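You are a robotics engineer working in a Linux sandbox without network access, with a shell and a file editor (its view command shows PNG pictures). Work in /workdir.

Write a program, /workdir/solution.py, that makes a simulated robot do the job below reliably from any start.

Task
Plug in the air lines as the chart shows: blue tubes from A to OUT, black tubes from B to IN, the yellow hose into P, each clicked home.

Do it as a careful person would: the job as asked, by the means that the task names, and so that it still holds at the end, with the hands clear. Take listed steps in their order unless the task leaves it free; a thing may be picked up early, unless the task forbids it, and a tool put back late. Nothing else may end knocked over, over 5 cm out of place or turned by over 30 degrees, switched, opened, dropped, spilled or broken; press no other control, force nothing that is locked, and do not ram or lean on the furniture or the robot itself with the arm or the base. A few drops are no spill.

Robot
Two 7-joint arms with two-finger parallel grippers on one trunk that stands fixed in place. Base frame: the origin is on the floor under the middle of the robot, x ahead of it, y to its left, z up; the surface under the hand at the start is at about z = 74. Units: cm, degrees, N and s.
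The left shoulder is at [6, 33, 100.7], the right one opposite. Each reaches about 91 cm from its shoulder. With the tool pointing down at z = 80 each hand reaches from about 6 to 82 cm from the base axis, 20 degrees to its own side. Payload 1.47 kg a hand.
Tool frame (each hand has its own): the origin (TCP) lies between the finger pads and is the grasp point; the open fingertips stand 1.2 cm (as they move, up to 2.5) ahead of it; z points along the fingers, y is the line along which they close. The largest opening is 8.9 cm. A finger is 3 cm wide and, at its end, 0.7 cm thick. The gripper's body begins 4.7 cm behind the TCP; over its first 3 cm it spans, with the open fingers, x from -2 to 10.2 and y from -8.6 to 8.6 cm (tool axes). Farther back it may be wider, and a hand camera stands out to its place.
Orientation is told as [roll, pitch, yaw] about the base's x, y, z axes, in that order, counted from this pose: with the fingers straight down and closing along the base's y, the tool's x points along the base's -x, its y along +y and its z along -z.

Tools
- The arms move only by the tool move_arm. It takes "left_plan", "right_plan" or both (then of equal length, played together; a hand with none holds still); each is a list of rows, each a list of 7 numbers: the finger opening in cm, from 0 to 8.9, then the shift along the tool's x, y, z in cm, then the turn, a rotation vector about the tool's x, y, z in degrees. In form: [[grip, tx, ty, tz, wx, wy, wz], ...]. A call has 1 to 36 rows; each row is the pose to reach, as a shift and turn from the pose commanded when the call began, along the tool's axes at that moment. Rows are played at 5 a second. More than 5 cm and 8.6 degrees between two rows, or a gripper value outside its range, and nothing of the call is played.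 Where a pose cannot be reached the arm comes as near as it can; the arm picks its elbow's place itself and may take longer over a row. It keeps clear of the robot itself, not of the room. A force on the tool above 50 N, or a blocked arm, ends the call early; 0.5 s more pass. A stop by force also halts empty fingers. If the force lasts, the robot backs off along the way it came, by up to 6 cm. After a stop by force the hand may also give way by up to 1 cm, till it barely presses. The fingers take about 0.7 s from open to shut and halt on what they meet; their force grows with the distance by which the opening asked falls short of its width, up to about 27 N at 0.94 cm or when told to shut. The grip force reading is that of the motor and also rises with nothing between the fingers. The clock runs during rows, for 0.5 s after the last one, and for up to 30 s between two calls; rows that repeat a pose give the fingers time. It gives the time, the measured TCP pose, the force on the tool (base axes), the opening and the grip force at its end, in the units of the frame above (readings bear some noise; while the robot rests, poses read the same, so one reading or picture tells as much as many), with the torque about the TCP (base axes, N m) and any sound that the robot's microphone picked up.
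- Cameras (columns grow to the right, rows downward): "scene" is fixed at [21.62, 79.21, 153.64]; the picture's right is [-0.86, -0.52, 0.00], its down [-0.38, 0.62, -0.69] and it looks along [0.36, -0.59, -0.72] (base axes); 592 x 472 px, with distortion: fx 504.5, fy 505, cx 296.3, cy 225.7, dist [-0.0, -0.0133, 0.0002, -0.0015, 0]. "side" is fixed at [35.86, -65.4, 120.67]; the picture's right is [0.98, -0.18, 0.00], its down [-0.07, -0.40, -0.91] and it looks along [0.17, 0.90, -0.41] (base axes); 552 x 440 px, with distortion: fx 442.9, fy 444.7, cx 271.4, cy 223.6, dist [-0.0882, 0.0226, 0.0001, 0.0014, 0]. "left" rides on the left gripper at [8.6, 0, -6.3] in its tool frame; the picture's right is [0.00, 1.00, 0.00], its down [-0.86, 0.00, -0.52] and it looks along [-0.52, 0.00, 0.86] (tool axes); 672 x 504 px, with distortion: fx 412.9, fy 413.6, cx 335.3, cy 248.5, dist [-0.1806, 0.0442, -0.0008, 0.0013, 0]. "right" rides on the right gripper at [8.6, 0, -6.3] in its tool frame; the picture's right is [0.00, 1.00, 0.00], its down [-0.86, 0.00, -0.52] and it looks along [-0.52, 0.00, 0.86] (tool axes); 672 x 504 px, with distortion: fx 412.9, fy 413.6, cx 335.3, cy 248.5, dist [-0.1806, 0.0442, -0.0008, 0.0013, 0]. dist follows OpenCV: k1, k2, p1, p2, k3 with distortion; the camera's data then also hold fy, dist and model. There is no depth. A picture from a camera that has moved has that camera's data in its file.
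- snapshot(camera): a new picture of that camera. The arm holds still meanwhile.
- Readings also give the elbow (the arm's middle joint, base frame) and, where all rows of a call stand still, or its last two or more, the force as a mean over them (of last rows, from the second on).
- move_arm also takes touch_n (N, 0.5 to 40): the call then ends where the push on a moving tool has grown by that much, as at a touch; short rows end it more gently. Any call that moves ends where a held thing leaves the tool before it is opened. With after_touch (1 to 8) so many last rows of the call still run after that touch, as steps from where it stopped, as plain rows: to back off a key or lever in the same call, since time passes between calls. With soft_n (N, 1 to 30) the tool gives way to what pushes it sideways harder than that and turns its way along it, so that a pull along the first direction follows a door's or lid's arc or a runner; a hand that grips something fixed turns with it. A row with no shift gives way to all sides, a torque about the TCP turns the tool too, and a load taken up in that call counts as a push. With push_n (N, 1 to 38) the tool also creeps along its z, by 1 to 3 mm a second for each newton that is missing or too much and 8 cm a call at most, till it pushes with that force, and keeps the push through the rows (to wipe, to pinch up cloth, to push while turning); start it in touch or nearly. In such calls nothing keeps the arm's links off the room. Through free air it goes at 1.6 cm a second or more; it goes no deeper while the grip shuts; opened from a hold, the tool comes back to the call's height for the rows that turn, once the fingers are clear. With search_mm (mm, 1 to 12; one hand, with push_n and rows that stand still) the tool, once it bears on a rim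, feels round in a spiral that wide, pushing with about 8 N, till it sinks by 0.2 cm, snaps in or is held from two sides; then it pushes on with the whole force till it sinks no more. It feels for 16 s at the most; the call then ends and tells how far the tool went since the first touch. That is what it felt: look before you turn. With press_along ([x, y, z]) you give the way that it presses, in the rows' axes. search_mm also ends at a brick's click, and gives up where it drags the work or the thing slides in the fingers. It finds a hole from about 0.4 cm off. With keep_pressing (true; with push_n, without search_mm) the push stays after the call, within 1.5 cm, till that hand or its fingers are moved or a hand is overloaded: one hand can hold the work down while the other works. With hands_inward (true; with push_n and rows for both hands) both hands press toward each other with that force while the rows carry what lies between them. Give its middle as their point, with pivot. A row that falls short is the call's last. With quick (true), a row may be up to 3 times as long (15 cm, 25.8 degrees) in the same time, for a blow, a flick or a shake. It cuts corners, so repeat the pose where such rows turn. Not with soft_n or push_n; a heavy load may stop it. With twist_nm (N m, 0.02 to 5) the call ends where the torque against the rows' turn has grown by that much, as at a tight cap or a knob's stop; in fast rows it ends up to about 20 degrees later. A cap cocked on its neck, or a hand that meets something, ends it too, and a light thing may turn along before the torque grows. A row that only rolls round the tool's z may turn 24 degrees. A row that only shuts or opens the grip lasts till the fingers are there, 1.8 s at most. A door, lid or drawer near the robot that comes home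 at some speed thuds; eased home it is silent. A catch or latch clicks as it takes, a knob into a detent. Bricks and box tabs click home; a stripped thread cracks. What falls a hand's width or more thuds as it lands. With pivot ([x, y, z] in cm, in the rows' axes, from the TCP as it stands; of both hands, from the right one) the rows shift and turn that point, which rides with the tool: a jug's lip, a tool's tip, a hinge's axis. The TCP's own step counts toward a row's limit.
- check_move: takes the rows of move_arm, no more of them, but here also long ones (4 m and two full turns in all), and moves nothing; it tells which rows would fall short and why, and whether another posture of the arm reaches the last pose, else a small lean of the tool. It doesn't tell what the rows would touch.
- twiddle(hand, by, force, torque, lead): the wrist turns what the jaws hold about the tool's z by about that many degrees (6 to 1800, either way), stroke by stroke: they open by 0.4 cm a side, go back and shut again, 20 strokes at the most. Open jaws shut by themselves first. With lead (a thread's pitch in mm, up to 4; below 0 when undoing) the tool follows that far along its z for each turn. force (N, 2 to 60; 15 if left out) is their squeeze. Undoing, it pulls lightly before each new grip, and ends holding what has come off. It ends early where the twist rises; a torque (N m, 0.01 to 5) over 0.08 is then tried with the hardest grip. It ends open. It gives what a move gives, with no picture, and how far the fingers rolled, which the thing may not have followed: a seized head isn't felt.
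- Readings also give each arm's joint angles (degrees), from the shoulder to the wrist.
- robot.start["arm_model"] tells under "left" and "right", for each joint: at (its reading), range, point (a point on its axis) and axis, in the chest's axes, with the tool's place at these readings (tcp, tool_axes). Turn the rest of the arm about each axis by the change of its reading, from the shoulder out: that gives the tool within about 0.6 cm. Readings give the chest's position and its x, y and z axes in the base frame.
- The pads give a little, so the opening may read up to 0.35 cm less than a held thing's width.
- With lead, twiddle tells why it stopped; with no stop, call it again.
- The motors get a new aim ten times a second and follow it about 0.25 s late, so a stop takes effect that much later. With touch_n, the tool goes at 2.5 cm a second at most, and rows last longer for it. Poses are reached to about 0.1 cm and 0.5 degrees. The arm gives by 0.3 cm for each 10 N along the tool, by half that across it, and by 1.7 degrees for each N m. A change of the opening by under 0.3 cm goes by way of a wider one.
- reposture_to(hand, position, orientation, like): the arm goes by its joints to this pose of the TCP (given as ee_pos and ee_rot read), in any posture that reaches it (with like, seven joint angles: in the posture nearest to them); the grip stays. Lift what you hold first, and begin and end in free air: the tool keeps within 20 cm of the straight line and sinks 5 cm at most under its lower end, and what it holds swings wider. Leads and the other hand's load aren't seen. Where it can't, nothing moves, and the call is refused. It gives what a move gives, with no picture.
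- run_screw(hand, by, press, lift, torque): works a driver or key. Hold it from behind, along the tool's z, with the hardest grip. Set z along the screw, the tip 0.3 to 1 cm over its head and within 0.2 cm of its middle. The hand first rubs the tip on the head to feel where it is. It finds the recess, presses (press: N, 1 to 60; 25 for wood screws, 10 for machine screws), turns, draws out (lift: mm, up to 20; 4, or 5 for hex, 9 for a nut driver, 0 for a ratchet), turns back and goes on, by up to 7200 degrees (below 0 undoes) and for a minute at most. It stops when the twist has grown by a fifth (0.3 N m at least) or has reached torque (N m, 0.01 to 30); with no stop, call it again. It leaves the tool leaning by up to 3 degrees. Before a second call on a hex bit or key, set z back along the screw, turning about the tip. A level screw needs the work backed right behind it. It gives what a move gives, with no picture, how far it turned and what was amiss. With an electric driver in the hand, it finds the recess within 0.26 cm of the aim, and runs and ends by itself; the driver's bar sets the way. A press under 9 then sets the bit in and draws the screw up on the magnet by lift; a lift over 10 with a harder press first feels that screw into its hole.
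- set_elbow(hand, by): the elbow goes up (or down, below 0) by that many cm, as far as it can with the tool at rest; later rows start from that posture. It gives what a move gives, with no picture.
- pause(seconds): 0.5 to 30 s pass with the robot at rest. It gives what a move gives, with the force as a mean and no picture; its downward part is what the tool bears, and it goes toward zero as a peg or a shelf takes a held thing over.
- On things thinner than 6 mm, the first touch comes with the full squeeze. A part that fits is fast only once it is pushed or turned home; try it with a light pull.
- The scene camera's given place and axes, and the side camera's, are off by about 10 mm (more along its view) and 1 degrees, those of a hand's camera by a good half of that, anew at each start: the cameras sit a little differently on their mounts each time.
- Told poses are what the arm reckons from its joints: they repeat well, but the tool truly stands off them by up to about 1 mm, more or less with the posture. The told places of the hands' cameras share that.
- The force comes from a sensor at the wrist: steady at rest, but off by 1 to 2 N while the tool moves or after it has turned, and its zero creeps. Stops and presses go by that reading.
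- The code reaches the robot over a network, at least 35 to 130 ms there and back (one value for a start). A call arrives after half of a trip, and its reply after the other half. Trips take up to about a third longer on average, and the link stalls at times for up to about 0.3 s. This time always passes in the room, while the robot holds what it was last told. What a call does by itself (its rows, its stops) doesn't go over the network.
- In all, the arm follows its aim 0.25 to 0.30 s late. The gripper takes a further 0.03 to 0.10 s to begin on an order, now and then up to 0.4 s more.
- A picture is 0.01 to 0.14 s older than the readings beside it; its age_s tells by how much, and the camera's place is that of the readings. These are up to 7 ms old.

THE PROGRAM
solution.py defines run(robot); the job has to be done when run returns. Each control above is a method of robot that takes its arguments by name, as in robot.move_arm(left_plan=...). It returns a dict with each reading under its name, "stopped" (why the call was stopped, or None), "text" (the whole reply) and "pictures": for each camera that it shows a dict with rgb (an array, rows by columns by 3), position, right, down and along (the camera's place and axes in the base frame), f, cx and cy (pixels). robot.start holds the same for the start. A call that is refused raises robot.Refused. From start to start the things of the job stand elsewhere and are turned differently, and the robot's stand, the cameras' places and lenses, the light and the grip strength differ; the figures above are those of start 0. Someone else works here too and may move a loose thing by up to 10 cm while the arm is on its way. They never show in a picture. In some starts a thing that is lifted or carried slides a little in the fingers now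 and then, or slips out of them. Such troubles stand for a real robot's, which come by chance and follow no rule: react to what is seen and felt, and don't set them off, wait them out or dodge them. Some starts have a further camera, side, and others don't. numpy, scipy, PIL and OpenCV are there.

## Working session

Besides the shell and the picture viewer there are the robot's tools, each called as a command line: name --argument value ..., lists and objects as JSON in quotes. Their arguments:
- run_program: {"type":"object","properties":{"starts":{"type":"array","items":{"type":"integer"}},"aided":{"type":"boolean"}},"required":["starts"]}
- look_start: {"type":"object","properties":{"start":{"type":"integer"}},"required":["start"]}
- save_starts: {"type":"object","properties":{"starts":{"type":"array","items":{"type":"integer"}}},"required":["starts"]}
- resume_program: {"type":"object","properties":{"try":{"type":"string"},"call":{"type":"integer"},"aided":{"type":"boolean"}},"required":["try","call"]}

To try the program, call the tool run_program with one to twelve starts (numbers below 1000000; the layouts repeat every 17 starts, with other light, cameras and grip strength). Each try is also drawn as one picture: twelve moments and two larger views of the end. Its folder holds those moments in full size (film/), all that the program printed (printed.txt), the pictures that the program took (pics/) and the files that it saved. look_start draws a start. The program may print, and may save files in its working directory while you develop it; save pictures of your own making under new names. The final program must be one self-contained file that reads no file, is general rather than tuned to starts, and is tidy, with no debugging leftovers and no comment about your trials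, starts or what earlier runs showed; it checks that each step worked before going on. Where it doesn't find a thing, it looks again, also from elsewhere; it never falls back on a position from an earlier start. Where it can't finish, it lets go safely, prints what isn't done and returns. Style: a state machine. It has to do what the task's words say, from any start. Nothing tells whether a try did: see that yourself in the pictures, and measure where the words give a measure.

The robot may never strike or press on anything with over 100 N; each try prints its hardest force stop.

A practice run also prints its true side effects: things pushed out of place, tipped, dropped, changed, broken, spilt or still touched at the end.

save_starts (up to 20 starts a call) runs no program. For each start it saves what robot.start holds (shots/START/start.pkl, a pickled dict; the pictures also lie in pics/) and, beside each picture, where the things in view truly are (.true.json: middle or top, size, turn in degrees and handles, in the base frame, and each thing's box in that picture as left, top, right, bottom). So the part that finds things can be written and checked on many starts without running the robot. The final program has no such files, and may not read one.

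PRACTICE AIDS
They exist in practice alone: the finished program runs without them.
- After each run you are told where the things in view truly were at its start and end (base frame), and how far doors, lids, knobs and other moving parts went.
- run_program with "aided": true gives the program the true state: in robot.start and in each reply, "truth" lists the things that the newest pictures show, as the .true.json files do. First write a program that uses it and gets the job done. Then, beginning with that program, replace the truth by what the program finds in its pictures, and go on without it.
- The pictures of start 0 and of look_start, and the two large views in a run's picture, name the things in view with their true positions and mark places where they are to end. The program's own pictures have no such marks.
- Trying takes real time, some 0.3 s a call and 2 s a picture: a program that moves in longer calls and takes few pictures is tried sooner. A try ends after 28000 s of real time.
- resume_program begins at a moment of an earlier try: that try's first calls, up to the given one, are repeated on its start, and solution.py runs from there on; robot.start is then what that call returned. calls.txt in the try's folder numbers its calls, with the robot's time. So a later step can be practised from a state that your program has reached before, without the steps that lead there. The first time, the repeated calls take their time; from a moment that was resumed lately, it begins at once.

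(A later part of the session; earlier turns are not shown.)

```bash
cd /workdir && cat src/b_plugs.py && cat src/dev.py src/dev_run.py && cat sh.py ins.py && ls runs
```

```text
# ---------------------------------------------------------------------------------------------
# Finding the plugs

@dataclass(frozen=True, eq=False)
class Plug:
    """A loose plug: where its collar meets its metal body, and the way its stem points."""
    colour: str
    neck: np.ndarray
    yaw: float
    score: float

    def at(self, ahead):
        return self.neck + ahead * heading(self.yaw)

    def near(self, other, distance, turn):
        return (self.colour == other.colour and np.linalg.norm(self.neck - other.neck) < distance
                and abs(wrap(self.yaw - other.yaw)) < turn)


class TableMap:
    """One hand-camera picture, redrawn as seen from straight above the table."""

    CELL = 0.1

    def __init__(self, view, visible, middle, half_size):
        self.view = view
        self.corner = np.asarray(middle) - half_size
        cells = np.stack(np.meshgrid(*(np.arange(0, 2 * half, self.CELL) for half in half_size), indexing="ij"), -1)
        x, y = np.moveaxis(cells + self.corner, -1, 0)
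        points = np.stack([x, y, np.full_like(x, AXIS_HEIGHT)], -1)
        colours, inside = view.sample(points)
        bare = (x > TABLE_FRONT) & (np.abs(y) < TABLE_SIDE) & ((x < 0.6) | (y > 39.0) & (x < 15.0))
        self.valid = inside & bare & visible(points)
        logs = np.log(colours + 6)
        logs -= self.background(logs)
        red, green, blue = np.moveaxis(logs, -1, 0)
        self.light = cv2.GaussianBlur(logs.mean(-1), (0, 0), 0.6)
        bluish = ramp(blue - red, 0.2, 0.7)
        yellowish = ramp(red - blue, 0.3, 1.0)
        dark = ramp(-np.maximum(blue, green), 0.25, 0.6) * (1 - bluish) * (1 - yellowish)
        self.layers = {colour: cv2.morphologyEx(layer, cv2.MORPH_CLOSE, np.ones((3, 3))) * self.valid
                       for colour, layer in zip(COLOURS, (bluish, dark, yellowish))}
        self.tubes = np.minimum(sum(self.layers.values()), 1)

    def background(self, logs):
        """The bare table's shading: a wide median, with unseen parts filled from their nearest."""
        coarse, known = logs[::4, ::4], ndimage.binary_erosion(self.valid[::4, ::4])
        if not known.any():
            return logs
        nearest = ndimage.distance_transform_edt(~known, return_distances=False, return_indices=True)
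        filled = np.where(known[..., None], coarse, self.spread(coarse, known)[tuple(nearest)])
        median = cv2.medianBlur(np.clip(filled * 45, 0, 255).astype(np.uint8), 15).astype(np.float32) / 45
        return cv2.resize(cv2.GaussianBlur(median, (0, 0), 1.5), logs.shape[1::-1])

    @staticmethod
    def spread(image, known):
        weight = known.astype(np.float32)
        return cv2.GaussianBlur(image * weight[..., None], (0, 0), 5) / (cv2.GaussianBlur(weight, (0, 0), 5) + 1e-6)[..., None]

    def read(self, layer, necks, yaws, ahead, aside):
        """A layer's values on a grid (ahead x aside) laid over each of the given plug poses."""
        cos, sin = heading(np.asarray(yaws))[:, :, None, None]
        u, v = np.meshgrid(ahead, aside, indexing="ij")
        origin = (np.asarray(necks) - self.corner)[:, :, None, None]
        cells = np.array([origin[:, 0] + u * cos - v * sin, origin[:, 1] + u * sin + v * cos]) / self.CELL
        return ndimage.map_coordinates(layer, cells, order=1, output=np.float32)

    def collar_score(self, layer, necks, yaws):
        """High where a tube widens to a collar and the colour then ends."""
        tube = self.read(layer, necks, yaws, [-1.5, -1.1, -0.7], [-0.15, 0.0, 0.15]).max(2).min(1)
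        collar = self.read(layer, necks, yaws, [-0.2], [-0.42, 0.0, 0.42])[:, 0]
        body = self.read(self.tubes, necks, yaws, [0.35, 0.8, 1.3, 1.9, 2.5], [-0.45, 0.0, 0.45])
        clear = (1 - body[:, :2].max(2).mean(1)) * (1 - body.mean(2).max(1))
        return tube * (collar.mean(1) + collar.min(1)) / 2 * clear

    def body_score(self, necks, yaws):
        """High where straight edges run along both sides of the body and a bright stem follows."""
        strips = self.read(self.light, necks, yaws, np.linspace(0.5, 2.5, 7), np.linspace(-1.2, 1.2, 17))
        slopes = np.diff(strips, axis=2)
        edges = np.maximum(np.abs(slopes.mean(1)) - 0.5 * slopes.std(1), 0)
        sides = np.sqrt(edges[:, :8].sum(1) * edges[:, 8:].sum(1))
        stem = self.read(self.light, necks, yaws, [3.4, 3.7, 4.0], [-0.65, -0.2, 0.0, 0.2, 0.65])
        ridge = (stem[..., 1:4].max(2) - stem[..., ::4].max(2)).mean(1)
        return np.sqrt(sides / (sides + 0.4)) * (0.4 + 0.8 * np.maximum(ridge, 0) / (np.abs(ridge) + 0.08))

    def plugs(self):
        found = []
        for colour, layer in self.layers.items():
            rim = ndimage.binary_dilation(layer > 0.6, iterations=2) & (layer < 0.8)
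            necks = np.argwhere(rim[::2, ::2]) * 2 * self.CELL + self.corner
            if not len(necks):
                continue
            yaws = np.arange(0, 360, 15)
            scores = np.array([self.collar_score(layer, necks, np.full(len(necks), yaw)) for yaw in yaws])
            best = scores.max(0)
            while best.max() > 0.2:
                index = best.argmax()
                found.append(self.refine(colour, necks[index], yaws[scores[:, index].argmax()]))
                best[np.linalg.norm(necks - necks[index], axis=1) < 1.0] = 0
        return [plug for plug in found if plug.score > 0.2 and self.sees(plug)]

    def refine(self, colour, neck, yaw):
        for shift, turn in ((0.1, 6.0), (0.05, 1.5)):
            grid = np.array(list(itertools.product(range(-2, 3), range(-2, 3), range(-4, 5))))
            necks, yaws = neck + grid[:, :2] * shift, yaw + grid[:, 2] * turn
            scores = self.collar_score(self.layers[colour], necks, yaws) * self.body_score(necks, yaws)
            neck, yaw = necks[scores.argmax()], yaws[scores.argmax()]
        slant = (neck - self.view.centre[:2]) @ heading(yaw) / self.view.centre[2]
        return Plug(colour, neck - 0.65 * slant * heading(yaw), wrap(yaw), float(scores.max()))

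    def covered(self):
        """Points of the table that tubes cover; thin shadows are left out."""
        solid = ndimage.binary_opening(self.tubes > 0.6, np.ones((4, 4)))
        return np.argwhere(solid[::2, ::2]) * 2 * self.CELL + self.corner

    def shows(self, plug):
        """Whether the plug's colour still runs up to its neck and ends there."""
        ahead = [-1.0, -0.4, 0.8, 1.3, 1.8, 2.3, 2.8]
        colour = self.read(self.layers[plug.colour], [plug.neck], [plug.yaw], ahead, [-0.25, 0.0, 0.25])[0].max(1)
        return colour[:2].min() > 0.5 and colour[2:].mean() < 0.65

    def sees(self, plug):
        seen = self.read(self.valid.astype(np.float32), [plug.neck], [plug.yaw], [-1.0, 0.3, 1.5, 2.5], [-0.4, 0.4])
        return seen.min() > 0.5


class Survey:
    """What lies on the table, merged from the maps of several pictures."""

    def __init__(self, maps, filled_ports):
        found = []
        for table in maps:
            seated = [table.view.project([SEATED_NECK, PORT_Y[port], PORT_HEIGHT]) for port in filled_ports]
            for plug in table.plugs():
                pixel = table.view.project([*plug.neck, AXIS_HEIGHT])
                if abs(plug.yaw) > 45 or all(np.linalg.norm(pixel - other) > 25 for other in seated):
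                    found.append(plug)
        bodies = []
        for plug in sorted(found, key=lambda plug: -plug.score):
            if not any(plug.near(other, 2.0, 180) for other in bodies):
                bodies.append(plug)
        self.plugs = [plug for plug in bodies if plug.score > 0.3]
        points = [table.covered() for table in maps] + [[AIR_OUTLET]]
        points += [[plug.at(ahead) + aside * heading(plug.yaw + 90)
                    for ahead in np.arange(0, 4.5, 0.4) for aside in (-0.6, 0.6)] for plug in self.plugs]
        self.clutter = cKDTree(np.concatenate(points))

    def of_colour(self, colour):
        return [plug for plug in self.plugs if plug.colour == colour]

    def room(self, points):
        """The least distance from these points to anything that lies on the table."""
        return self.clutter.query(points)[0].min()


# ---- development wrapper: logs every call
import pickle as _pk, time as _tm
class _Log:
    def __init__(s,robot):
        s.r=robot; s.start=robot.start; s.Refused=robot.Refused; s.n=0; s.f=open('log.pkl','wb'); s.t=_tm.time(); s.meta={}; s.last=robot.start
    def __getattr__(s,name):
        def call(**kw):
            rep=getattr(s.r,name)(**kw); s.n+=1
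            if name=='snapshot':
                _pk.dump((s.n,kw['camera'],{**s.last,**rep},dict(s.meta)),s.f); s.f.flush()
                T=[(t['name'][:3],t['centre'],int((t['yaw']+270)%360-180),t['tilt']) for t in rep.get('truth',[]) if 'plug' in t['name']]
                s.say(f"  #{s.n} snap {kw['camera']}",T)
            else:
                for h in ('left','right'):
                    if h+'_plan' in kw or kw.get('hand')==h:
                        if name=='check_move': s.say(f'  #{s.n} check',h,rep['text'][:300]); continue
                        s.last={k:rep[k] for k in rep if k!='truth'}
                        s.say(f"  #{s.n} t={rep['time_s']} real={_tm.time()-s.t:.0f} {h[0]} n={len(kw.get(h+'_plan',[]))}",rep[h+'_ee_pos'],rep[h+'_ee_rot'],'F',rep.get(h+'_mean force',rep[h+'_force']),'w',rep[h+'_gripper_width'],rep[h+'_finger_force'],'q',[round(a) for a in rep[h+'_joint angles']],(rep['stopped'] or '')[:150],{k:rep[k] for k in rep if k not in s.start and 'mean' not in k and 'allow' not in k and k!='truth'} or '')
            return rep
        return call
    def say(s,*a):
        with open('dev.txt','a') as f: print(*a,file=f)

def run(robot):
    log=_Log(robot); job=Job(log)
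    def wrapstate(name):
        f=getattr(job,name)
        def g():
            log.say('==',name.upper(),sorted(job.filled)); 
            try: r=f()
            except Exception as e:
                log.say('!!',repr(e)); raise
            o=job.left.frame.origin
            if name=='calibrate':
                log.meta=dict(origin=o,yaw=job.left.frame.yaw,errors={h.side:h.camera_error for h in job.hands})
                log.say('bench',o.round(2),round(job.left.frame.yaw,2),[np.r_[h.camera_error[:3],np.degrees(h.camera_error[3:])].round(2) for h in job.hands])
            P=lambda p:(p.colour,p.at(1.95).round(1).tolist(),round(p.yaw),round(p.score,2))
            if name=='survey' and job.table: log.say('seen',[P(p) for p in job.table.plugs])
            if name in('choose','pick') and r!=State.SURVEY and job.grip:
                k=job.grip; log.say('grip',k.hand.side,P(k.plug),k.ahead,k.turn,k.roll,'room',round(k.room(job.table),2),'strain',round(k.strain(),2),'->',job.port if job.spot is None else P(job.spot),'depth',round(job.grip_depth,2))
            if name=='lay_out': log.say('landing',job.free_end.round(1))
            if name in('lay_out','carry') and DEV_PICS: job.hand.picture()
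            return r
        setattr(job,name,g)
    for s in State:
        if s is not State.DONE: wrapstate(s.name.lower())
    job.run()
DEV_PICS=True
import sys,re,glob,ast
# condensed view of a dev.txt: python3 sh.py RUN [from] [to] [-t]
args=[a for a in sys.argv[1:] if not a.startswith('-')]
f=sorted(glob.glob(f'runs/{args[0]}*/dev.txt'),key=len)[0]
lo=int(args[1]) if len(args)>1 else 0; hi=int(args[2]) if len(args)>2 else 10**9
n=0; last=None; O=None
for l in open(f):
    l=l.rstrip()
    m=re.match(r'\s+#(\d+) ',l)
    if m: n=int(m.group(1))
    if l.startswith('bench'): O=[float(v) for v in l.split('[')[1].split(']')[0].split()]
    if not lo<=n<=hi: continue
    if ' snap ' in l and m:
        T=ast.literal_eval(l[l.index('['):])
        if '-t' in sys.argv and O:
            S=[f"{t[0]}({t[1][0]-O[0]:.0f},{t[1][1]-O[1]:.0f},{t[1][2]-74:.1f}|{t[2]},{t[3]})" for t in T]
            d=[s for s in S if not last or s not in last]
            print(l[:l.index('[')],' '.join(d)); last=S
        continue
    if m and '-m' not in sys.argv:
        if 'thud' in l: print('  thud at',n)
        continue
    if m: l=re.sub(r'real=\d+ ','',l); l=re.sub(r'; the commanded pose[^{]*','',l); l=re.sub(r'stopped in row \d+ \(\w+ hand\): ','',l); print(l[:230]); continue
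    if l.startswith('=='): print(l.split('[')[0],'#',n,end=' ' if '-m' not in sys.argv and '-t' not in sys.argv else '\n'); continue
    print(l)
import glob,re,ast,sys,numpy as np
for run in sorted(glob.glob(f'runs/{sys.argv[1]}')):
    L=open(run+'/dev.txt').read().split('\n'); O=None; held=None; port=''
    for i,l in enumerate(L):
        if l.startswith('bench'): O=np.array([float(v) for v in l.split('[')[1].split(']')[0].split()])
        if l.startswith('grip'): port=l.split('->')[1].split('depth')[0].strip(); dep=l.split('depth')[1]
        if ' snap ' in l and '[' in l:
            T=ast.literal_eval(l[l.index('['):]); h=[t for t in T if 82<t[1][2]<87]
            if h and last is not None: held=(np.round(np.array(h[0][1])-last,2).tolist(),h[0][2],h[0][3],lastrot)
        m=re.match(r'\s+#(\d+) t=([\d.]+) real=\d+ (\w) n=\d+ (\[.*?\]) (\[.*?\]) F (\[.*?\])',l)
        if m:
            pos=np.array(ast.literal_eval(m.group(4))); t=float(m.group(2))
            if 'first touch' in l or 'snap\'' in l:
                w=re.search(r'first touch\': (\[.*?\])',l); nx=re.search(r' F (\[.*?\])',L[i+1])
                print(run[5:],m.group(1),f'{port:11}','CLICK' if "'snap" in l else '-----',f'x={pos[0]-O[0]:.2f} dyz={pos[1]-last[1]:.2f},{pos[2]-last[2]:.2f} rot',m.group(5),'went',w and w.group(1),f'dt={t-lt:.1f}','pull',nx and nx.group(1).split(',')[0][1:],'held',held and held[:3])
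            last=pos; lastrot=m.group(5); lt=t
002_start0
003_start0
004_start0
005_start0
006_start0
008_start10
009_start10
010_start10
011_start0
011_start10
012_start1
012_start10
012_start4
012_start5
013_start11
013_start14
013_start5
013_start6
013_start8
013_start9
```

View /workdir/start0/pics/000_scene.png

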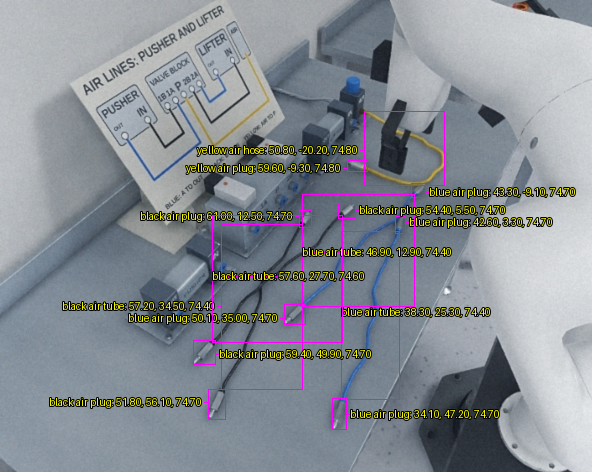

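```bash
cd /workdir && python3 sh.py 013_start6 | cut -c1-260 | head -80; python3 ins.py '013*'
```

```text
== FIND_BENCH  # 0 == CALIBRATE  # 1 bench [64.88  9.94 74.09] -0.12 [array([ 0.51, -0.07, -0.35,  0.17, -0.11, -0.52]), array([-0.22,  0.1 , -0.72, -0.43, -0.07,  0.62])]
== SURVEY  # 19 !! Setback('the left arm did not get there (out of reach)')
== RECOVER  # 20 == SURVEY  # 24 seen [('blue', [-1.1, -16.1], -86, 0.89), ('black', [-8.1, -14.1], -86, 0.85), ('blue', [-15.4, 25.2], 124, 0.82), ('blue', [-25.7, -6.2], -99, 0.8), ('black', [-18.3, 23.8], 86, 0.79), ('black', [-24.9, -20.3], -98, 0.77), ('b
== CHOOSE  # 36 grip right ('yellow', [-2.6, -23.8], -2, 0.73) 1.05 0 0 room 1.03 strain 0.0 -> ('yellow', [-28.9, -27.4], 55, 0.73) depth 0.0
== PICK  # 36 grip right ('yellow', [-2.6, -23.8], -2, 0.73) 1.05 0 0 room 1.03 strain 0.0 -> ('yellow', [-28.9, -27.4], 55, 0.73) depth -0.16
== PUT_DOWN  # 43 == SURVEY  # 47 seen [('blue', [-1.0, -16.0], -86, 0.83), ('blue', [-15.4, 25.2], 123, 0.81), ('black', [-25.0, -20.4], -98, 0.79), ('black', [-18.3, 23.9], 86, 0.78), ('black', [-8.0, -13.7], -86, 0.77), ('blue', [-25.7, -6.2], -99, 0.77), (
== CHOOSE  # 54 grip left ('black', [-7.4, 30.5], 87, 0.77) 1.05 0 0 room 1.04 strain 0.0 -> ('black', [-12.0, 48.0], 90, 0.77) depth -0.16
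== PICK  # 54 grip left ('black', [-7.4, 30.5], 87, 0.77) 1.05 0 0 room 1.04 strain 0.0 -> ('black', [-12.0, 48.0], 90, 0.77) depth -0.04
== PUT_DOWN  # 60 == SURVEY  # 64 seen [('blue', [-1.0, -16.0], -86, 0.83), ('black', [-8.9, 3.6], -86, 0.83), ('blue', [-15.2, 25.2], 123, 0.8), ('black', [-24.9, -20.3], -98, 0.79), ('blue', [-25.7, -6.2], -99, 0.78), ('black', [-18.2, 23.9], 86, 0.77), ('ye
== CHOOSE  # 70 grip left ('black', [-18.2, 23.9], 86, 0.77) 1.05 0 0 room 0.25 strain 0.0 -> ('black', [-18.0, 48.0], 90, 0.77) depth -0.04
== PICK  # 70 grip left ('black', [-18.2, 23.9], 86, 0.77) 1.05 0 0 room 0.25 strain 0.0 -> ('black', [-18.0, 48.0], 90, 0.77) depth 0.51
== PUT_DOWN  # 76 == SURVEY  # 80 seen [('black', [-9.0, 3.6], -86, 0.83), ('blue', [-0.9, -16.0], -86, 0.83), ('blue', [-15.3, 25.2], 123, 0.8), ('black', [-20.8, 3.4], -98, 0.75), ('yellow', [-28.8, -26.8], 74, 0.73), ('blue', [-25.5, -6.2], -99, 0.71), ('bl
== CHOOSE  # 86 grip left ('blue', [-15.3, 25.2], 123, 0.8) 1.05 0.0 0.0 room 0.8 strain 0.0 -> 2A depth 0.51
== PICK  # 86 grip left ('blue', [-15.3, 25.2], 123, 0.8) 1.05 0.0 0.0 room 0.8 strain 0.0 -> 2A depth -0.04
== LAY_OUT  # 92 landing [-24.1 -38.5]
== INSERT  # 96 == SURVEY  # 103 seen [('blue', [-30.5, -36.9], -96, 0.85)]
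== CHOOSE  # 106 grip right ('blue', [-30.5, -36.9], -96, 0.85) -2.4 0 0 room 0.82 strain 0.0 -> ('blue', [-24.5, -36.9], -96, 0.85) depth -0.04
== PICK  # 106 grip right ('blue', [-30.5, -36.9], -96, 0.85) -2.4 0 0 room 0.82 strain 0.0 -> ('blue', [-24.5, -36.9], -96, 0.85) depth -0.06
== PUT_DOWN  # 112 == SURVEY  # 116 seen [('yellow', [-20.4, -28.1], 51, 0.79), ('blue', [-23.5, -37.1], -74, 0.67)]
== CHOOSE  # 118 grip right ('blue', [-23.5, -37.1], -74, 0.67) 1.05 0 0 room 0.38 strain 0.0 -> ('blue', [-17.5, -37.1], -74, 0.67) depth -0.06
== PICK  # 118 grip right ('blue', [-23.5, -37.1], -74, 0.67) 1.05 0 0 room 0.38 strain 0.0 -> ('blue', [-17.5, -37.1], -74, 0.67) depth 0.37
== PUT_DOWN  # 124 == SURVEY  # 128 seen [('blue', [-18.8, -38.5], -64, 0.66)]
== CHOOSE  # 130 grip right ('blue', [-18.8, -38.5], -64, 0.66) 1.05 0.0 0.0 room 1.09 strain 0.0 -> lifter OUT depth 0.37
== PICK  # 130 grip right ('blue', [-18.8, -38.5], -64, 0.66) 1.05 0.0 0.0 room 1.09 strain 0.0 -> lifter OUT depth -0.08
== CARRY  # 136 == INSERT  # 138 !! Setback('the plug did not click into port lifter OUT')
== RECOVER  # 147 == SURVEY  # 155 seen [('black', [-4.9, 0.7], -82, 0.83), ('yellow', [-20.9, -28.4], 50, 0.81), ('blue', [-25.5, -6.2], -99, 0.75), ('black', [-9.5, 44.9], 96, 0.74), ('blue', [-16.6, -28.9], -42, 0.72), ('black', [-20.8, 3.6], -96, 0.69), ('
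== CHOOSE  # 168 grip right ('blue', [-16.6, -28.9], -42, 0.72) 1.05 0.0 0.0 room 0.58 strain 0.0 -> lifter OUT depth -0.08
== PICK  # 168 grip right ('blue', [-16.6, -28.9], -42, 0.72) 1.05 0.0 0.0 room 0.58 strain 0.0 -> lifter OUT depth -0.09
== CARRY  # 175 == INSERT  # 177 == SURVEY  # 184 seen [('black', [-5.0, 0.8], -81, 0.83), ('yellow', [-20.9, -28.4], 50, 0.8), ('blue', [-25.5, -6.2], -99, 0.74), ('black', [-20.9, 3.4], -99, 0.72), ('black', [-9.5, 45.1], 96, 0.65), ('black', [-18.1, 47.8], 
== CHOOSE  # 191 grip left ('blue', [-25.5, -6.2], -99, 0.74) 1.05 0.0 0.0 room 1.12 strain 0.0 -> 1A depth -0.09
== PICK  # 191 grip left ('blue', [-25.5, -6.2], -99, 0.74) 1.05 0.0 0.0 room 1.12 strain 0.0 -> 1A depth -0.1
== LAY_OUT  # 198 landing [-26.5  31.8]
== INSERT  # 204 == SURVEY  # 211 seen [('black', [-18.6, 43.8], 88, 0.58), ('blue', [-28.2, 31.9], 92, 0.41)]
== CHOOSE  # 213 grip left ('blue', [-28.2, 31.9], 92, 0.41) 1.05 0.0 0.0 room 1.15 strain 0.0 -> pusher OUT depth -0.1
== PICK  # 213 grip left ('blue', [-28.2, 31.9], 92, 0.41) 1.05 0.0 0.0 room 1.15 strain 0.0 -> pusher OUT depth -0.09
== CARRY  # 219 == INSERT  # 221 == SURVEY  # 228 seen [('black', [-4.6, 0.8], -81, 0.83), ('black', [-21.3, -0.4], -96, 0.83), ('yellow', [-20.8, -28.5], 50, 0.79), ('black', [-9.4, 45.0], 96, 0.63), ('black', [-18.5, 43.8], 87, 0.61)]
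== CHOOSE  # 234 grip left ('black', [-18.5, 43.8], 87, 0.61) 1.05 0.0 0.0 room 1.11 strain 0.0 -> 2B depth -0.09
== PICK  # 234 grip left ('black', [-18.5, 43.8], 87, 0.61) 1.05 0.0 0.0 room 1.11 strain 0.0 -> 2B depth -0.01
== LAY_OUT  # 240 landing [-16.  -37.9]
== INSERT  # 244 == SURVEY  # 251 seen [('yellow', [-20.4, -27.8], 50, 0.49), ('black', [-23.8, -37.6], -96, 0.39)]
== CHOOSE  # 254 grip right ('black', [-23.8, -37.6], -96, 0.39) 1.05 0 0 room 0.41 strain 0.0 -> ('black', [-17.8, -37.6], -96, 0.39) depth -0.01
== PICK  # 254 grip right ('black', [-23.8, -37.6], -96, 0.39) 1.05 0 0 room 0.41 strain 0.0 -> ('black', [-17.8, -37.6], -96, 0.39) depth -0.05
== PUT_DOWN  # 260 == SURVEY  # 264 seen [('black', [-18.0, -37.5], -88, 0.82), ('yellow', [-20.5, -28.0], 50, 0.81)]
== CHOOSE  # 266 grip right ('black', [-18.0, -37.5], -88, 0.82) 1.05 0.0 0.0 room 1.15 strain 0.0 -> lifter IN depth -0.05
== PICK  # 266 grip right ('black', [-18.0, -37.5], -88, 0.82) 1.05 0.0 0.0 room 1.15 strain 0.0 -> lifter IN depth -0.07
== CARRY  # 272 == INSERT  # 274 == SURVEY  # 281 seen [('black', [-5.0, 0.6], -82, 0.84), ('yellow', [-20.7, -27.8], 50, 0.82), ('black', [-9.5, 45.0], 96, 0.67)]
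== CHOOSE  # 288 grip left ('black', [-9.5, 45.0], 96, 0.67) 1.05 0.0 0.0 room 1.15 strain 0.0 -> 1B depth -0.07
== PICK  # 288 grip left ('black', [-9.5, 45.0], 96, 0.67) 1.05 0.0 0.0 room 1.15 strain 0.0 -> 1B depth -0.12
== LAY_OUT  # 294 !! Setback('the left arm did not get there (out of reach)')
== RECOVER  # 296   thud at 300
== SURVEY  # 304 seen [('yellow', [-20.6, -27.9], 50, 0.82)]
== CHOOSE  # 316 == SURVEY  # 316 seen [('yellow', [-20.6, -27.8], 50, 0.81)]
== CHOOSE  # 328 == SURVEY  # 328 seen [('yellow', [-20.5, -27.8], 50, 0.82)]
== CHOOSE  # 340 grip left ('black', [-9.5, 45.0], 96, 0.67) 1.05 0.0 0.0 room 6.4 strain 0.0 -> 1B depth -0.12
== FINISH  # 340 
013_start11 99 2A          CLICK x=-2.01 dyz=-0.03,0.14 rot [1.4, 3.7, 0.6] went [0.78, -0.06, 0.08] dt=4.5 pull 9.92 held ([1.03, 0.04, -1.88], 0, 90)
013_start11 117 lifter OUT  CLICK x=-1.96 dyz=-0.02,0.04 rot [-0.3, 3.5, -0.4] went [0.79, 0.0, 0.04] dt=4.7 pull 8.69 held ([1.02, 0.11, -1.9], 0, 90)
013_start11 141 1A          CLICK x=-1.84 dyz=-0.14,0.12 rot [1.4, 3.5, 0.3] went [0.74, -0.03, 0.07] dt=5.9 pull 10.31 held ([0.9, 0.0, -1.89], 0, 90)
013_start11 158 pusher OUT  CLICK x=-1.96 dyz=0.03,0.03 rot [5.6, 2.7, 0.2] went [1.01, -0.01, 0.0] dt=3.9 pull 9.67 held ([1.0, 0.14, -1.85], 0, 90)
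013_start11 181 2B          CLICK x=-1.97 dyz=-0.05,0.13 rot [0.9, 2.6, 0.1] went [0.91, -0.01, 0.06] dt=3.9 pull 10.1 held ([0.93, 0.07, -1.8], 0, 90)
013_start11 199 lifter IN   CLICK x=-2.03 dyz=-0.13,0.17 rot [-1.4, 2.9, -0.5] went [1.14, -0.02, 0.04] dt=3.9 pull 8.58 held ([1.06, 0.05, -1.96], -1, 90)
013_start11 223 1B          CLICK x=-2.01 dyz=-0.02,0.12 rot [0.5, 2.8, 0.1] went [0.99, 0.0, 0.07] dt=3.8 pull 9.98 held ([1.04, 0.03, -1.82], 0, 90)
013_start11 252 pusher IN   CLICK x=-2.13 dyz=-0.10,0.11 rot [2.1, 3.1, 0.6] went [0.76, -0.09, 0.08] dt=13.0 pull 9.93 held ([1.18, 0.01, -1.86], 0, 90)
013_start11 273 P           CLICK x=-1.94 dyz=-0.06,0.17 rot [1.6, 2.9, 1.2] went [0.98, -0.05, 0.09] dt=4.1 pull 10.05 held ([0.96, 0.03, -1.67], 1, 90)
013_start14 74 2A          CLICK x=-1.74 dyz=-0.07,-0.04 rot [1.0, 4.1, 0.3] went [1.08, -0.03, 0.01] dt=4.4 pull 10.32 held ([0.84, 0.05, -1.88], 0, 90)
013_start14 92 lifter OUT  CLICK x=-1.86 dyz=-0.09,0.05 rot [-1.0, 5.0, -0.1] went [0.97, 0.01, -0.01] dt=5.0 pull 10.88 held ([1.09, 0.06, -1.75], -1, 90)
013_start14 116 1A          CLICK x=-1.67 dyz=-0.12,0.07 rot [0.4, 3.8, -0.1] went [0.86, -0.02, 0.01] dt=4.9 pull 10.25 held ([0.77, 0.08, -1.8], 0, 90)
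013_start14 133 pusher OUT  CLICK x=-1.56 dyz=0.02,-0.03 rot [10.1, 3.8, 0.5] went [0.87, 0.02, 0.01] dt=5.3 pull 10.52 held ([0.78, 0.31, -1.73], 0, 91)
013_start14 156 2B          CLICK x=-1.70 dyz=-0.01,0.07 rot [1.0, 3.9, 0.2] went [1.02, -0.01, 0.02] dt=4.4 pull 10.12 held ([0.92, -0.03, -1.82], 1, 90)
013_start14 186 lifter IN   ----- x=-2.30 dyz=0.02,0.20 rot [-1.2, 1.8, -0.4] went [0.8, 0.05, 0.22] dt=5.6 pull 2.06 held ([0.76, 0.01, -1.64], 1, 83)
013_start14 191 lifter IN   ----- x=-2.24 dyz=-0.02,0.31 rot [-0.9, 2.8, -0.3] went [0.85, -0.08, 0.43] dt=5.4 pull 2.41 held ([0.76, 0.01, -1.64], 1, 83)
013_start14 226 lifter IN   ----- x=-2.45 dyz=-0.15,-0.09 rot [1.1, 0.3, -0.2] went [0.5, -0.04, -0.2] dt=17.8 pull 0.8 held ([1.04, 0.07, -1.56], 2, 84)
013_start14 230 lifter IN   CLICK x=-1.90 dyz=-0.10,-0.10 rot [-0.5, 2.3, -0.1] went [1.01, -0.01, -0.07] dt=4.0 pull 10.68 held ([1.04, 0.07, -1.56], 2, 84)
013_start14 283 1B          CLICK x=-1.72 dyz=-0.06,0.06 rot [-0.4, 3.6, -0.2] went [0.83, 0.03, -0.01] dt=4.8 pull 9.96 held ([0.8, 0.06, -1.81], 0, 91)
013_start14 324 pusher IN   CLICK x=-1.41 dyz=-0.09,0.03 rot [-0.1, 3.4, 0.0] went [1.04, 0.02, -0.03] dt=4.5 pull 10.45 held ([0.56, 0.03, -1.81], 1, 90)
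013_start14 345 P           CLICK x=-1.70 dyz=-0.22,0.16 rot [1.1, 3.7, 0.8] went [1.09, -0.05, 0.03] dt=4.1 pull 9.88 held ([0.84, -0.03, -1.73], 1, 90)
013_start5 74 2A          CLICK x=-1.92 dyz=-0.09,0.03 rot [0.6, 4.1, 0.2] went [0.77, -0.03, 0.15] dt=4.6 pull 10.01 held ([0.97, 0.11, -1.88], -1, 94)
013_start5 92 lifter OUT  CLICK x=-1.62 dyz=0.03,-0.01 rot [0.5, 6.5, 0.0] went [1.29, -0.02, -0.02] dt=5.1 pull 10.07 held ([0.96, 0.03, -1.84], 0, 90)
013_start5 132 1A          ----- x=-2.25 dyz=-0.10,-0.63 rot [0.1, 4.6, -0.2] went [0.82, -0.04, -0.43] dt=7.0 pull -0.13 held ([0.8, 0.11, -1.73], -5, 103)
013_start5 137 1A          ----- x=-2.27 dyz=-0.03,-0.70 rot [0.0, 3.1, 0.1] went [0.77, -0.02, -0.46] dt=7.4 pull 0.15 held ([0.8, 0.11, -1.73], -5, 103)
013_start5 236 1A          CLICK x=-1.85 dyz=-0.10,-0.06 rot [0.0, 2.1, 0.2] went [0.91, -0.02, -0.01] dt=3.9 pull 10.58 held ([0.77, 0.07, -1.66], 179, 88)
013_start5 253 pusher OUT  CLICK x=-1.68 dyz=-0.06,-0.11 rot [10.1, 4.2, 0.8] went [1.14, -0.01, -0.03] dt=4.5 pull 10.04 held ([0.85, 0.4, -1.8], 177, 90)
013_start5 276 2B          CLICK x=-1.92 dyz=-0.17,0.10 rot [0.3, 2.3, 0.4] went [0.99, -0.01, 0.1] dt=3.7 pull 9.79 held ([0.97, 0.1, -1.91], -1, 93)
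013_start5 294 lifter IN   CLICK x=-2.00 dyz=-0.01,0.04 rot [-0.4, 3.3, 0.0] went [0.99, 0.01, 0.01] dt=4.0 pull 9.51 held ([1.05, 0.06, -1.77], -1, 90)
013_start5 319 1B          CLICK x=-1.90 dyz=-0.11,0.00 rot [0.2, 2.4, 0.0] went [0.99, -0.02, 0.0] dt=4.2 pull 9.84 held ([0.97, 0.15, -1.95], 0, 90)
013_start5 336 pusher IN   CLICK x=-1.77 dyz=-0.09,0.16 rot [0.1, 3.1, 0.1] went [1.38, -0.04, 0.16] dt=4.0 pull 9.85 held ([0.88, 0.11, -1.88], 0, 89)
013_start5 357 P           CLICK x=-1.75 dyz=-0.16,0.16 rot [2.2, 3.7, 1.0] went [0.82, -0.11, 0.05] dt=4.7 pull 9.81 held ([0.83, 0.03, -1.79], 1, 90)
013_start6 99 2A          CLICK x=-1.75 dyz=-0.08,0.12 rot [0.7, 3.5, 0.1] went [1.03, -0.03, 0.02] dt=4.1 pull 9.71 held ([0.92, 0.06, -1.84], 0, 90)
013_start6 141 lifter OUT  ----- x=-2.48 dyz=0.07,0.40 rot [-1.4, 3.4, -0.4] went [0.82, 0.06, 0.39] dt=8.1 pull 0.1 held ([1.0, 0.01, -1.68], 2, 83)
013_start6 145 lifter OUT  ----- x=-2.28 dyz=0.15,0.23 rot [-0.8, 2.6, -0.2] went [0.57, 0.02, 0.06] dt=4.0 pull 4.52 held ([1.0, 0.01, -1.68], 2, 83)
013_start6 180 lifter OUT  CLICK x=-1.94 dyz=-0.01,-0.04 rot [-0.6, 4.0, -0.2] went [1.07, 0.02, -0.03] dt=4.1 pull 10.32 held ([1.18, -0.06, -1.84], -1, 90)
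013_start6 207 1A          CLICK x=-1.83 dyz=-0.04,0.18 rot [0.6, 3.6, 0.0] went [1.07, -0.01, 0.03] dt=4.2 pull 10.05 held ([1.02, 0.07, -1.84], 0, 90)
013_start6 224 pusher OUT  CLICK x=-1.60 dyz=-0.13,0.20 rot [15.7, 3.7, 1.1] went [1.53, -0.13, 0.28] dt=6.8 pull 9.98 held ([0.88, 0.5, -1.74], 0, 90)
013_start6 247 2B          CLICK x=-1.82 dyz=-0.08,-0.08 rot [0.5, 4.6, 0.0] went [0.94, -0.01, -0.01] dt=5.2 pull 9.8 held ([1.14, 0.06, -1.77], 0, 90)
013_start6 277 lifter IN   CLICK x=-1.70 dyz=0.06,-0.03 rot [0.1, 4.3, 0.0] went [1.19, 0.01, -0.11] dt=4.4 pull 10.26 held ([1.0, 0.06, -1.7], 0, 88)
013_start8 87 2A          CLICK x=-1.80 dyz=-0.16,-0.02 rot [0.1, 4.2, 0.2] went [0.96, -0.01, -0.03] dt=5.0 pull 7.67 held ([0.98, 0.0, -1.91], 0, 90)
013_start8 105 lifter OUT  CLICK x=-1.93 dyz=0.04,0.11 rot [-0.8, 3.6, -0.2] went [1.03, 0.03, 0.05] dt=3.9 pull 9.21 held ([1.05, -0.06, -1.91], 0, 90)
013_start8 147 1A          CLICK x=-1.82 dyz=-0.11,0.04 rot [0.1, 3.5, -0.2] went [1.0, 0.01, 0.03] dt=4.1 pull 7.58 held ([0.91, -0.02, -1.83], 0, 91)
013_start8 164 pusher OUT  CLICK x=-1.70 dyz=-0.07,0.01 rot [24.8, 3.5, 1.7] went [0.85, 0.01, 0.02] dt=5.1 pull 6.87 held ([0.88, 0.77, -1.69], 0, 91)
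013_start8 187 2B          CLICK x=-1.66 dyz=-0.05,-0.01 rot [1.2, 4.9, 0.2] went [0.85, -0.03, 0.09] dt=6.1 pull 7.41 held ([0.84, -0.04, -1.76], -1, 94)
013_start8 205 lifter IN   CLICK x=-1.77 dyz=0.02,0.02 rot [-0.6, 4.6, -0.4] went [1.19, 0.02, -0.01] dt=4.4 pull 9.12 held ([0.94, -0.04, -1.82], 0, 90)
013_start8 229 1B          CLICK x=-1.85 dyz=-0.01,-0.05 rot [0.1, 4.6, 0.0] went [1.05, 0.01, 0.09] dt=4.1 pull 7.81 held ([1.04, -0.06, -1.83], -1, 93)
013_start8 246 pusher IN   CLICK x=-1.30 dyz=-0.01,-0.03 rot [4.0, 6.5, 0.4] went [1.42, 0.05, -0.06] dt=5.3 pull 7.19 held ([0.74, 0.07, -1.86], 0, 90)
013_start8 267 P           CLICK x=-1.86 dyz=-0.19,0.03 rot [0.9, 3.4, 0.9] went [1.05, -0.06, 0.01] dt=3.9 pull 7.34 held ([0.99, 0.02, -1.73], 1, 90)
013_start9 74 2A          CLICK x=-1.73 dyz=0.09,0.00 rot [0.9, 4.6, 0.2] went [0.94, 0.0, -0.02] dt=5.3 pull 9.94 held ([1.02, -0.04, -1.8], 0, 90)
013_start9 104 lifter OUT  CLICK x=-1.80 dyz=0.12,0.07 rot [-1.1, 3.7, -0.1] went [1.1, 0.02, 0.01] dt=4.2 pull 9.49 held ([1.06, -0.04, -1.92], 0, 90)
013_start9 128 1A          CLICK x=-1.92 dyz=-0.02,-0.06 rot [0.3, 3.8, 0.0] went [1.05, 0.01, -0.04] dt=4.1 pull 10.36 held ([1.13, 0.0, -1.81], 0, 90)
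013_start9 145 pusher OUT  CLICK x=-1.58 dyz=-0.02,-0.03 rot [29.3, 3.6, 2.0] went [0.96, 0.03, 0.0] dt=5.1 pull 10.0 held ([0.85, 0.95, -1.5], 1, 90)
013_start9 168 2B          CLICK x=-1.82 dyz=0.02,0.00 rot [0.6, 4.8, 0.1] went [0.91, -0.01, 0.11] dt=4.5 pull 9.93 held ([1.05, 0.04, -1.78], -1, 93)
013_start9 198 lifter IN   CLICK x=-1.69 dyz=0.11,0.05 rot [-1.0, 4.1, 0.0] went [0.91, 0.03, 0.0] dt=5.1 pull 9.81 held ([0.99, 0.0, -1.79], 0, 90)
013_start9 224 1B          CLICK x=-1.94 dyz=-0.05,0.05 rot [0.4, 3.9, -0.2] went [0.82, 0.0, 0.12] dt=6.1 pull 9.69 held ([1.05, 0.05, -1.75], -1, 93)
013_start9 241 pusher IN   CLICK x=-1.76 dyz=0.07,0.00 rot [15.0, 4.3, 1.2] went [0.89, -0.01, -0.01] dt=6.8 pull 10.19 held ([1.03, 0.5, -1.73], 0, 91)
013_start9 262 P           CLICK x=-1.82 dyz=-0.15,0.12 rot [1.4, 4.1, 1.3] went [1.05, -0.09, 0.03] dt=4.1 pull 10.11 held ([1.08, 0.02, -1.7], 0, 90)
```

```bash
cd /workdir && cat kin.py | head -80; cat cu.py; ls
```

```text
import pickle,numpy as np
from scipy.spatial.transform import Rotation as R
from scipy.optimize import least_squares
S=pickle.load(open('shots/0/start.pkl','rb'))
def fk(h,q):
    m=S['arm_model'][h]; Rm=np.eye(3); t=np.zeros(3)
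    for a,p,d in zip(np.array(m['axis']),np.array(m['point']),np.radians(np.array(q)-m['at'])):
        a=a/np.linalg.norm(a); K=np.array([[0,-a[2],a[1]],[a[2],0,-a[0]],[-a[1],a[0],0]]); r=np.eye(3)+np.sin(d)*K+(1-np.cos(d))*K@K
        t=t+Rm@(p-r@p); Rm=Rm@r
    return Rm@m['tcp']+t+[0,0,100.71], Rm@np.array(m['tool_axes']).T
def ik(h,pos,axes,like,margin=5):
    rg=np.array(S['arm_model'][h]['range']); lo,hi=rg[:,0]+margin,rg[:,1]-margin; lo[3]=30
    q=np.clip(like,lo+1,hi-1)
    for w in (0.02,0.002):
        def f(q):
            p,A=fk(h,q); return np.r_[p-pos,R.from_matrix(axes.T@A).as_rotvec(degrees=True),w*(q-like)*[1,.3,1,.1,.5,.1,.3]]
        r=least_squares(f,q,bounds=(lo,hi),max_nfev=60); q=r.x
    return q,np.linalg.norm(r.fun[:6])
if __name__=='__main__':
    import solution as s
    class Rb: start=S
    for X0,Y0 in ((55,25),(60,25),(60,20),(65,15),(65,5),(55,15)):
        for side,ports in (('left',['pusher OUT','pusher IN','1B','P','2A','lifter OUT','lifter IN']),('right',['P','lifter OUT','lifter IN'])):
            H=s.Hand(Rb,side); H.frame=s.Frame((X0,Y0,74))
            for port in ports:
                out=[]
                for roll in ((0,10,20,30,40) if (side=='right' or 'push' in port or port=='1B') else (0,-10,-20,-30,-40)):
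                    pose=s.pose_at((-2,s.PORT_Y[port]),5.8,0,0,roll); b=H.bearing(pose)
                    like=np.array([-H.sign*b,0,0,110,0,80,H.sign*(0-b)-180])
                    q,e=ik(side,H.frame.to_base(s.tool_centre(pose)),s.tool_axes(pose),like)
                    out.append(f"{'Y' if H.reaches(pose,3.5) else 'y' if H.reaches(pose) else 'n'} "+(' '.join(f'{q[i]:4.0f}' for i in (0,2,3,6)) if e<0.15 else f'   -- {e:5.1f}        '))
                pp=s.port_pose(H,port)
                print(X0,Y0,side[0],f'{port:10}',None if pp is None else int(pp[5]),'|'.join(out))
# close-up dataset from the dev logs
import pickle,glob,re,ast,numpy as np,solution as s,sys
def entries(run):
    f=open(f'{run}/log.pkl','rb'); E={}
    while True:
        try: e=pickle.load(f); E[e[0]]=e
        except Exception: return E
def hand_of(e):
    class Rb: start=e[2]
    H=s.Hand(Rb,e[1]); H.frame=s.Frame(e[3]['origin'],e[3]['yaw']); H.camera_error=e[3]['errors'][e[1]]
    H.picture=lambda:e[2]['pictures'][e[1]]
    return H
def truth(e,H):
    out=[]
    for t in e[2].get('truth',[]):
        if 'plug' in t['name']:
            c=H.frame.from_base(t['centre']); yaw=t['yaw']+90+(180 if t['tilt']>90.01 and 0 else 0)
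            out.append((t['name'].split()[0],c,s.wrap(yaw),t['tilt']))
    return out
def closeups(pattern):
    for run in sorted(glob.glob(f'runs/{pattern}')):
        E=entries(run); lines=open(f'{run}/dev.txt').read().split('\n'); prior=None; pick=False
        for l in lines:
            if l.startswith('grip') and not pick: prior=ast.literal_eval(l[l.index('('):l.index(')')+1])
            if l.startswith('=='): pick='PICK' in l
            m=re.match(r'\s+#(\d+) snap',l)
            if m and pick:
                e=E[int(m.group(1))]; H=hand_of(e)
                p=s.Plug(prior[0],np.array(prior[1])-1.95*s.heading(prior[2]),prior[2],prior[3])
                yield run[5:],e,H,p
if __name__=='__main__':
    import cv2
    from mont import mont
    ims=[];lab=[]
    for run,e,H,p in closeups(sys.argv[1]):
        T=H.map_table(p.at(1.0),(9.0,9.0))
        t=min((t for t in truth(e,H) if t[0]==p.colour),key=lambda t:np.linalg.norm(t[1][:2]-p.at(1.95)))
        ty=t[2] if abs(s.wrap(t[2]-p.yaw))<90 else s.wrap(t[2]+180)
        q=T.refine(p.colour,p.neck+0.0,p.yaw); q=T.refine(p.colour,q.neck,q.yaw)
        d=q.at(1.95)-t[1][:2]
        cs=T.collar_score(T.layers[p.colour],[q.neck+0.65*((q.neck-T.view.centre[:2])@s.heading(q.yaw)/T.view.centre[2])*s.heading(q.yaw)],[q.yaw])[0]
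        print(run,e[0],p.colour,f'score {q.score:.2f} collar {cs:.2f} err along {d@s.heading(ty):.2f} aside {d@s.heading(ty+90):.2f} yaw {s.wrap(q.yaw-ty):.1f} z {t[1][2]:.1f}')
        if q.score<0.45:
            u,v=np.meshgrid(np.arange(6,-3,-0.05),np.arange(2.5,-2.5,-0.05),indexing='ij')
            P=p.neck+u[...,None]*s.heading(p.yaw)+v[...,None]*s.heading(p.yaw+90)
            rgb=T.view.sample(np.dstack([P,np.full(u.shape,0.75)]))[0][...,::-1].astype(np.uint8)
            L=np.dstack([T.read(T.layers[c],[p.neck],[p.yaw],u[:,0],v[0])[0] for c in s.COLOURS])
            ims.append(np.hstack([rgb,(L*255).astype(np.uint8)])); lab.append(f'{run[9:]} {e[0]} {q.score:.2f}')
    mont(ims,6,1.3,'view/a.png',labels=lab)
__pycache__
cal1.py
cal2.py
cu.py
dev2.py
devlib.py
e1.py
e2.py
e3.py
e4.py
e5.py
ed.py
geo.py
ins.py
kin.py
lay.py
lg.py
mk.sh
mont.py
o1.py
pics
pr.py
runs
sh.py
shots
show.py
solution.py
src
start0
t_bench.py
t_crop.py
t_cu2.py
t_feat.py
t_hand.py
t_plug.py
t_port.py
view
x1.py
x2.py
```

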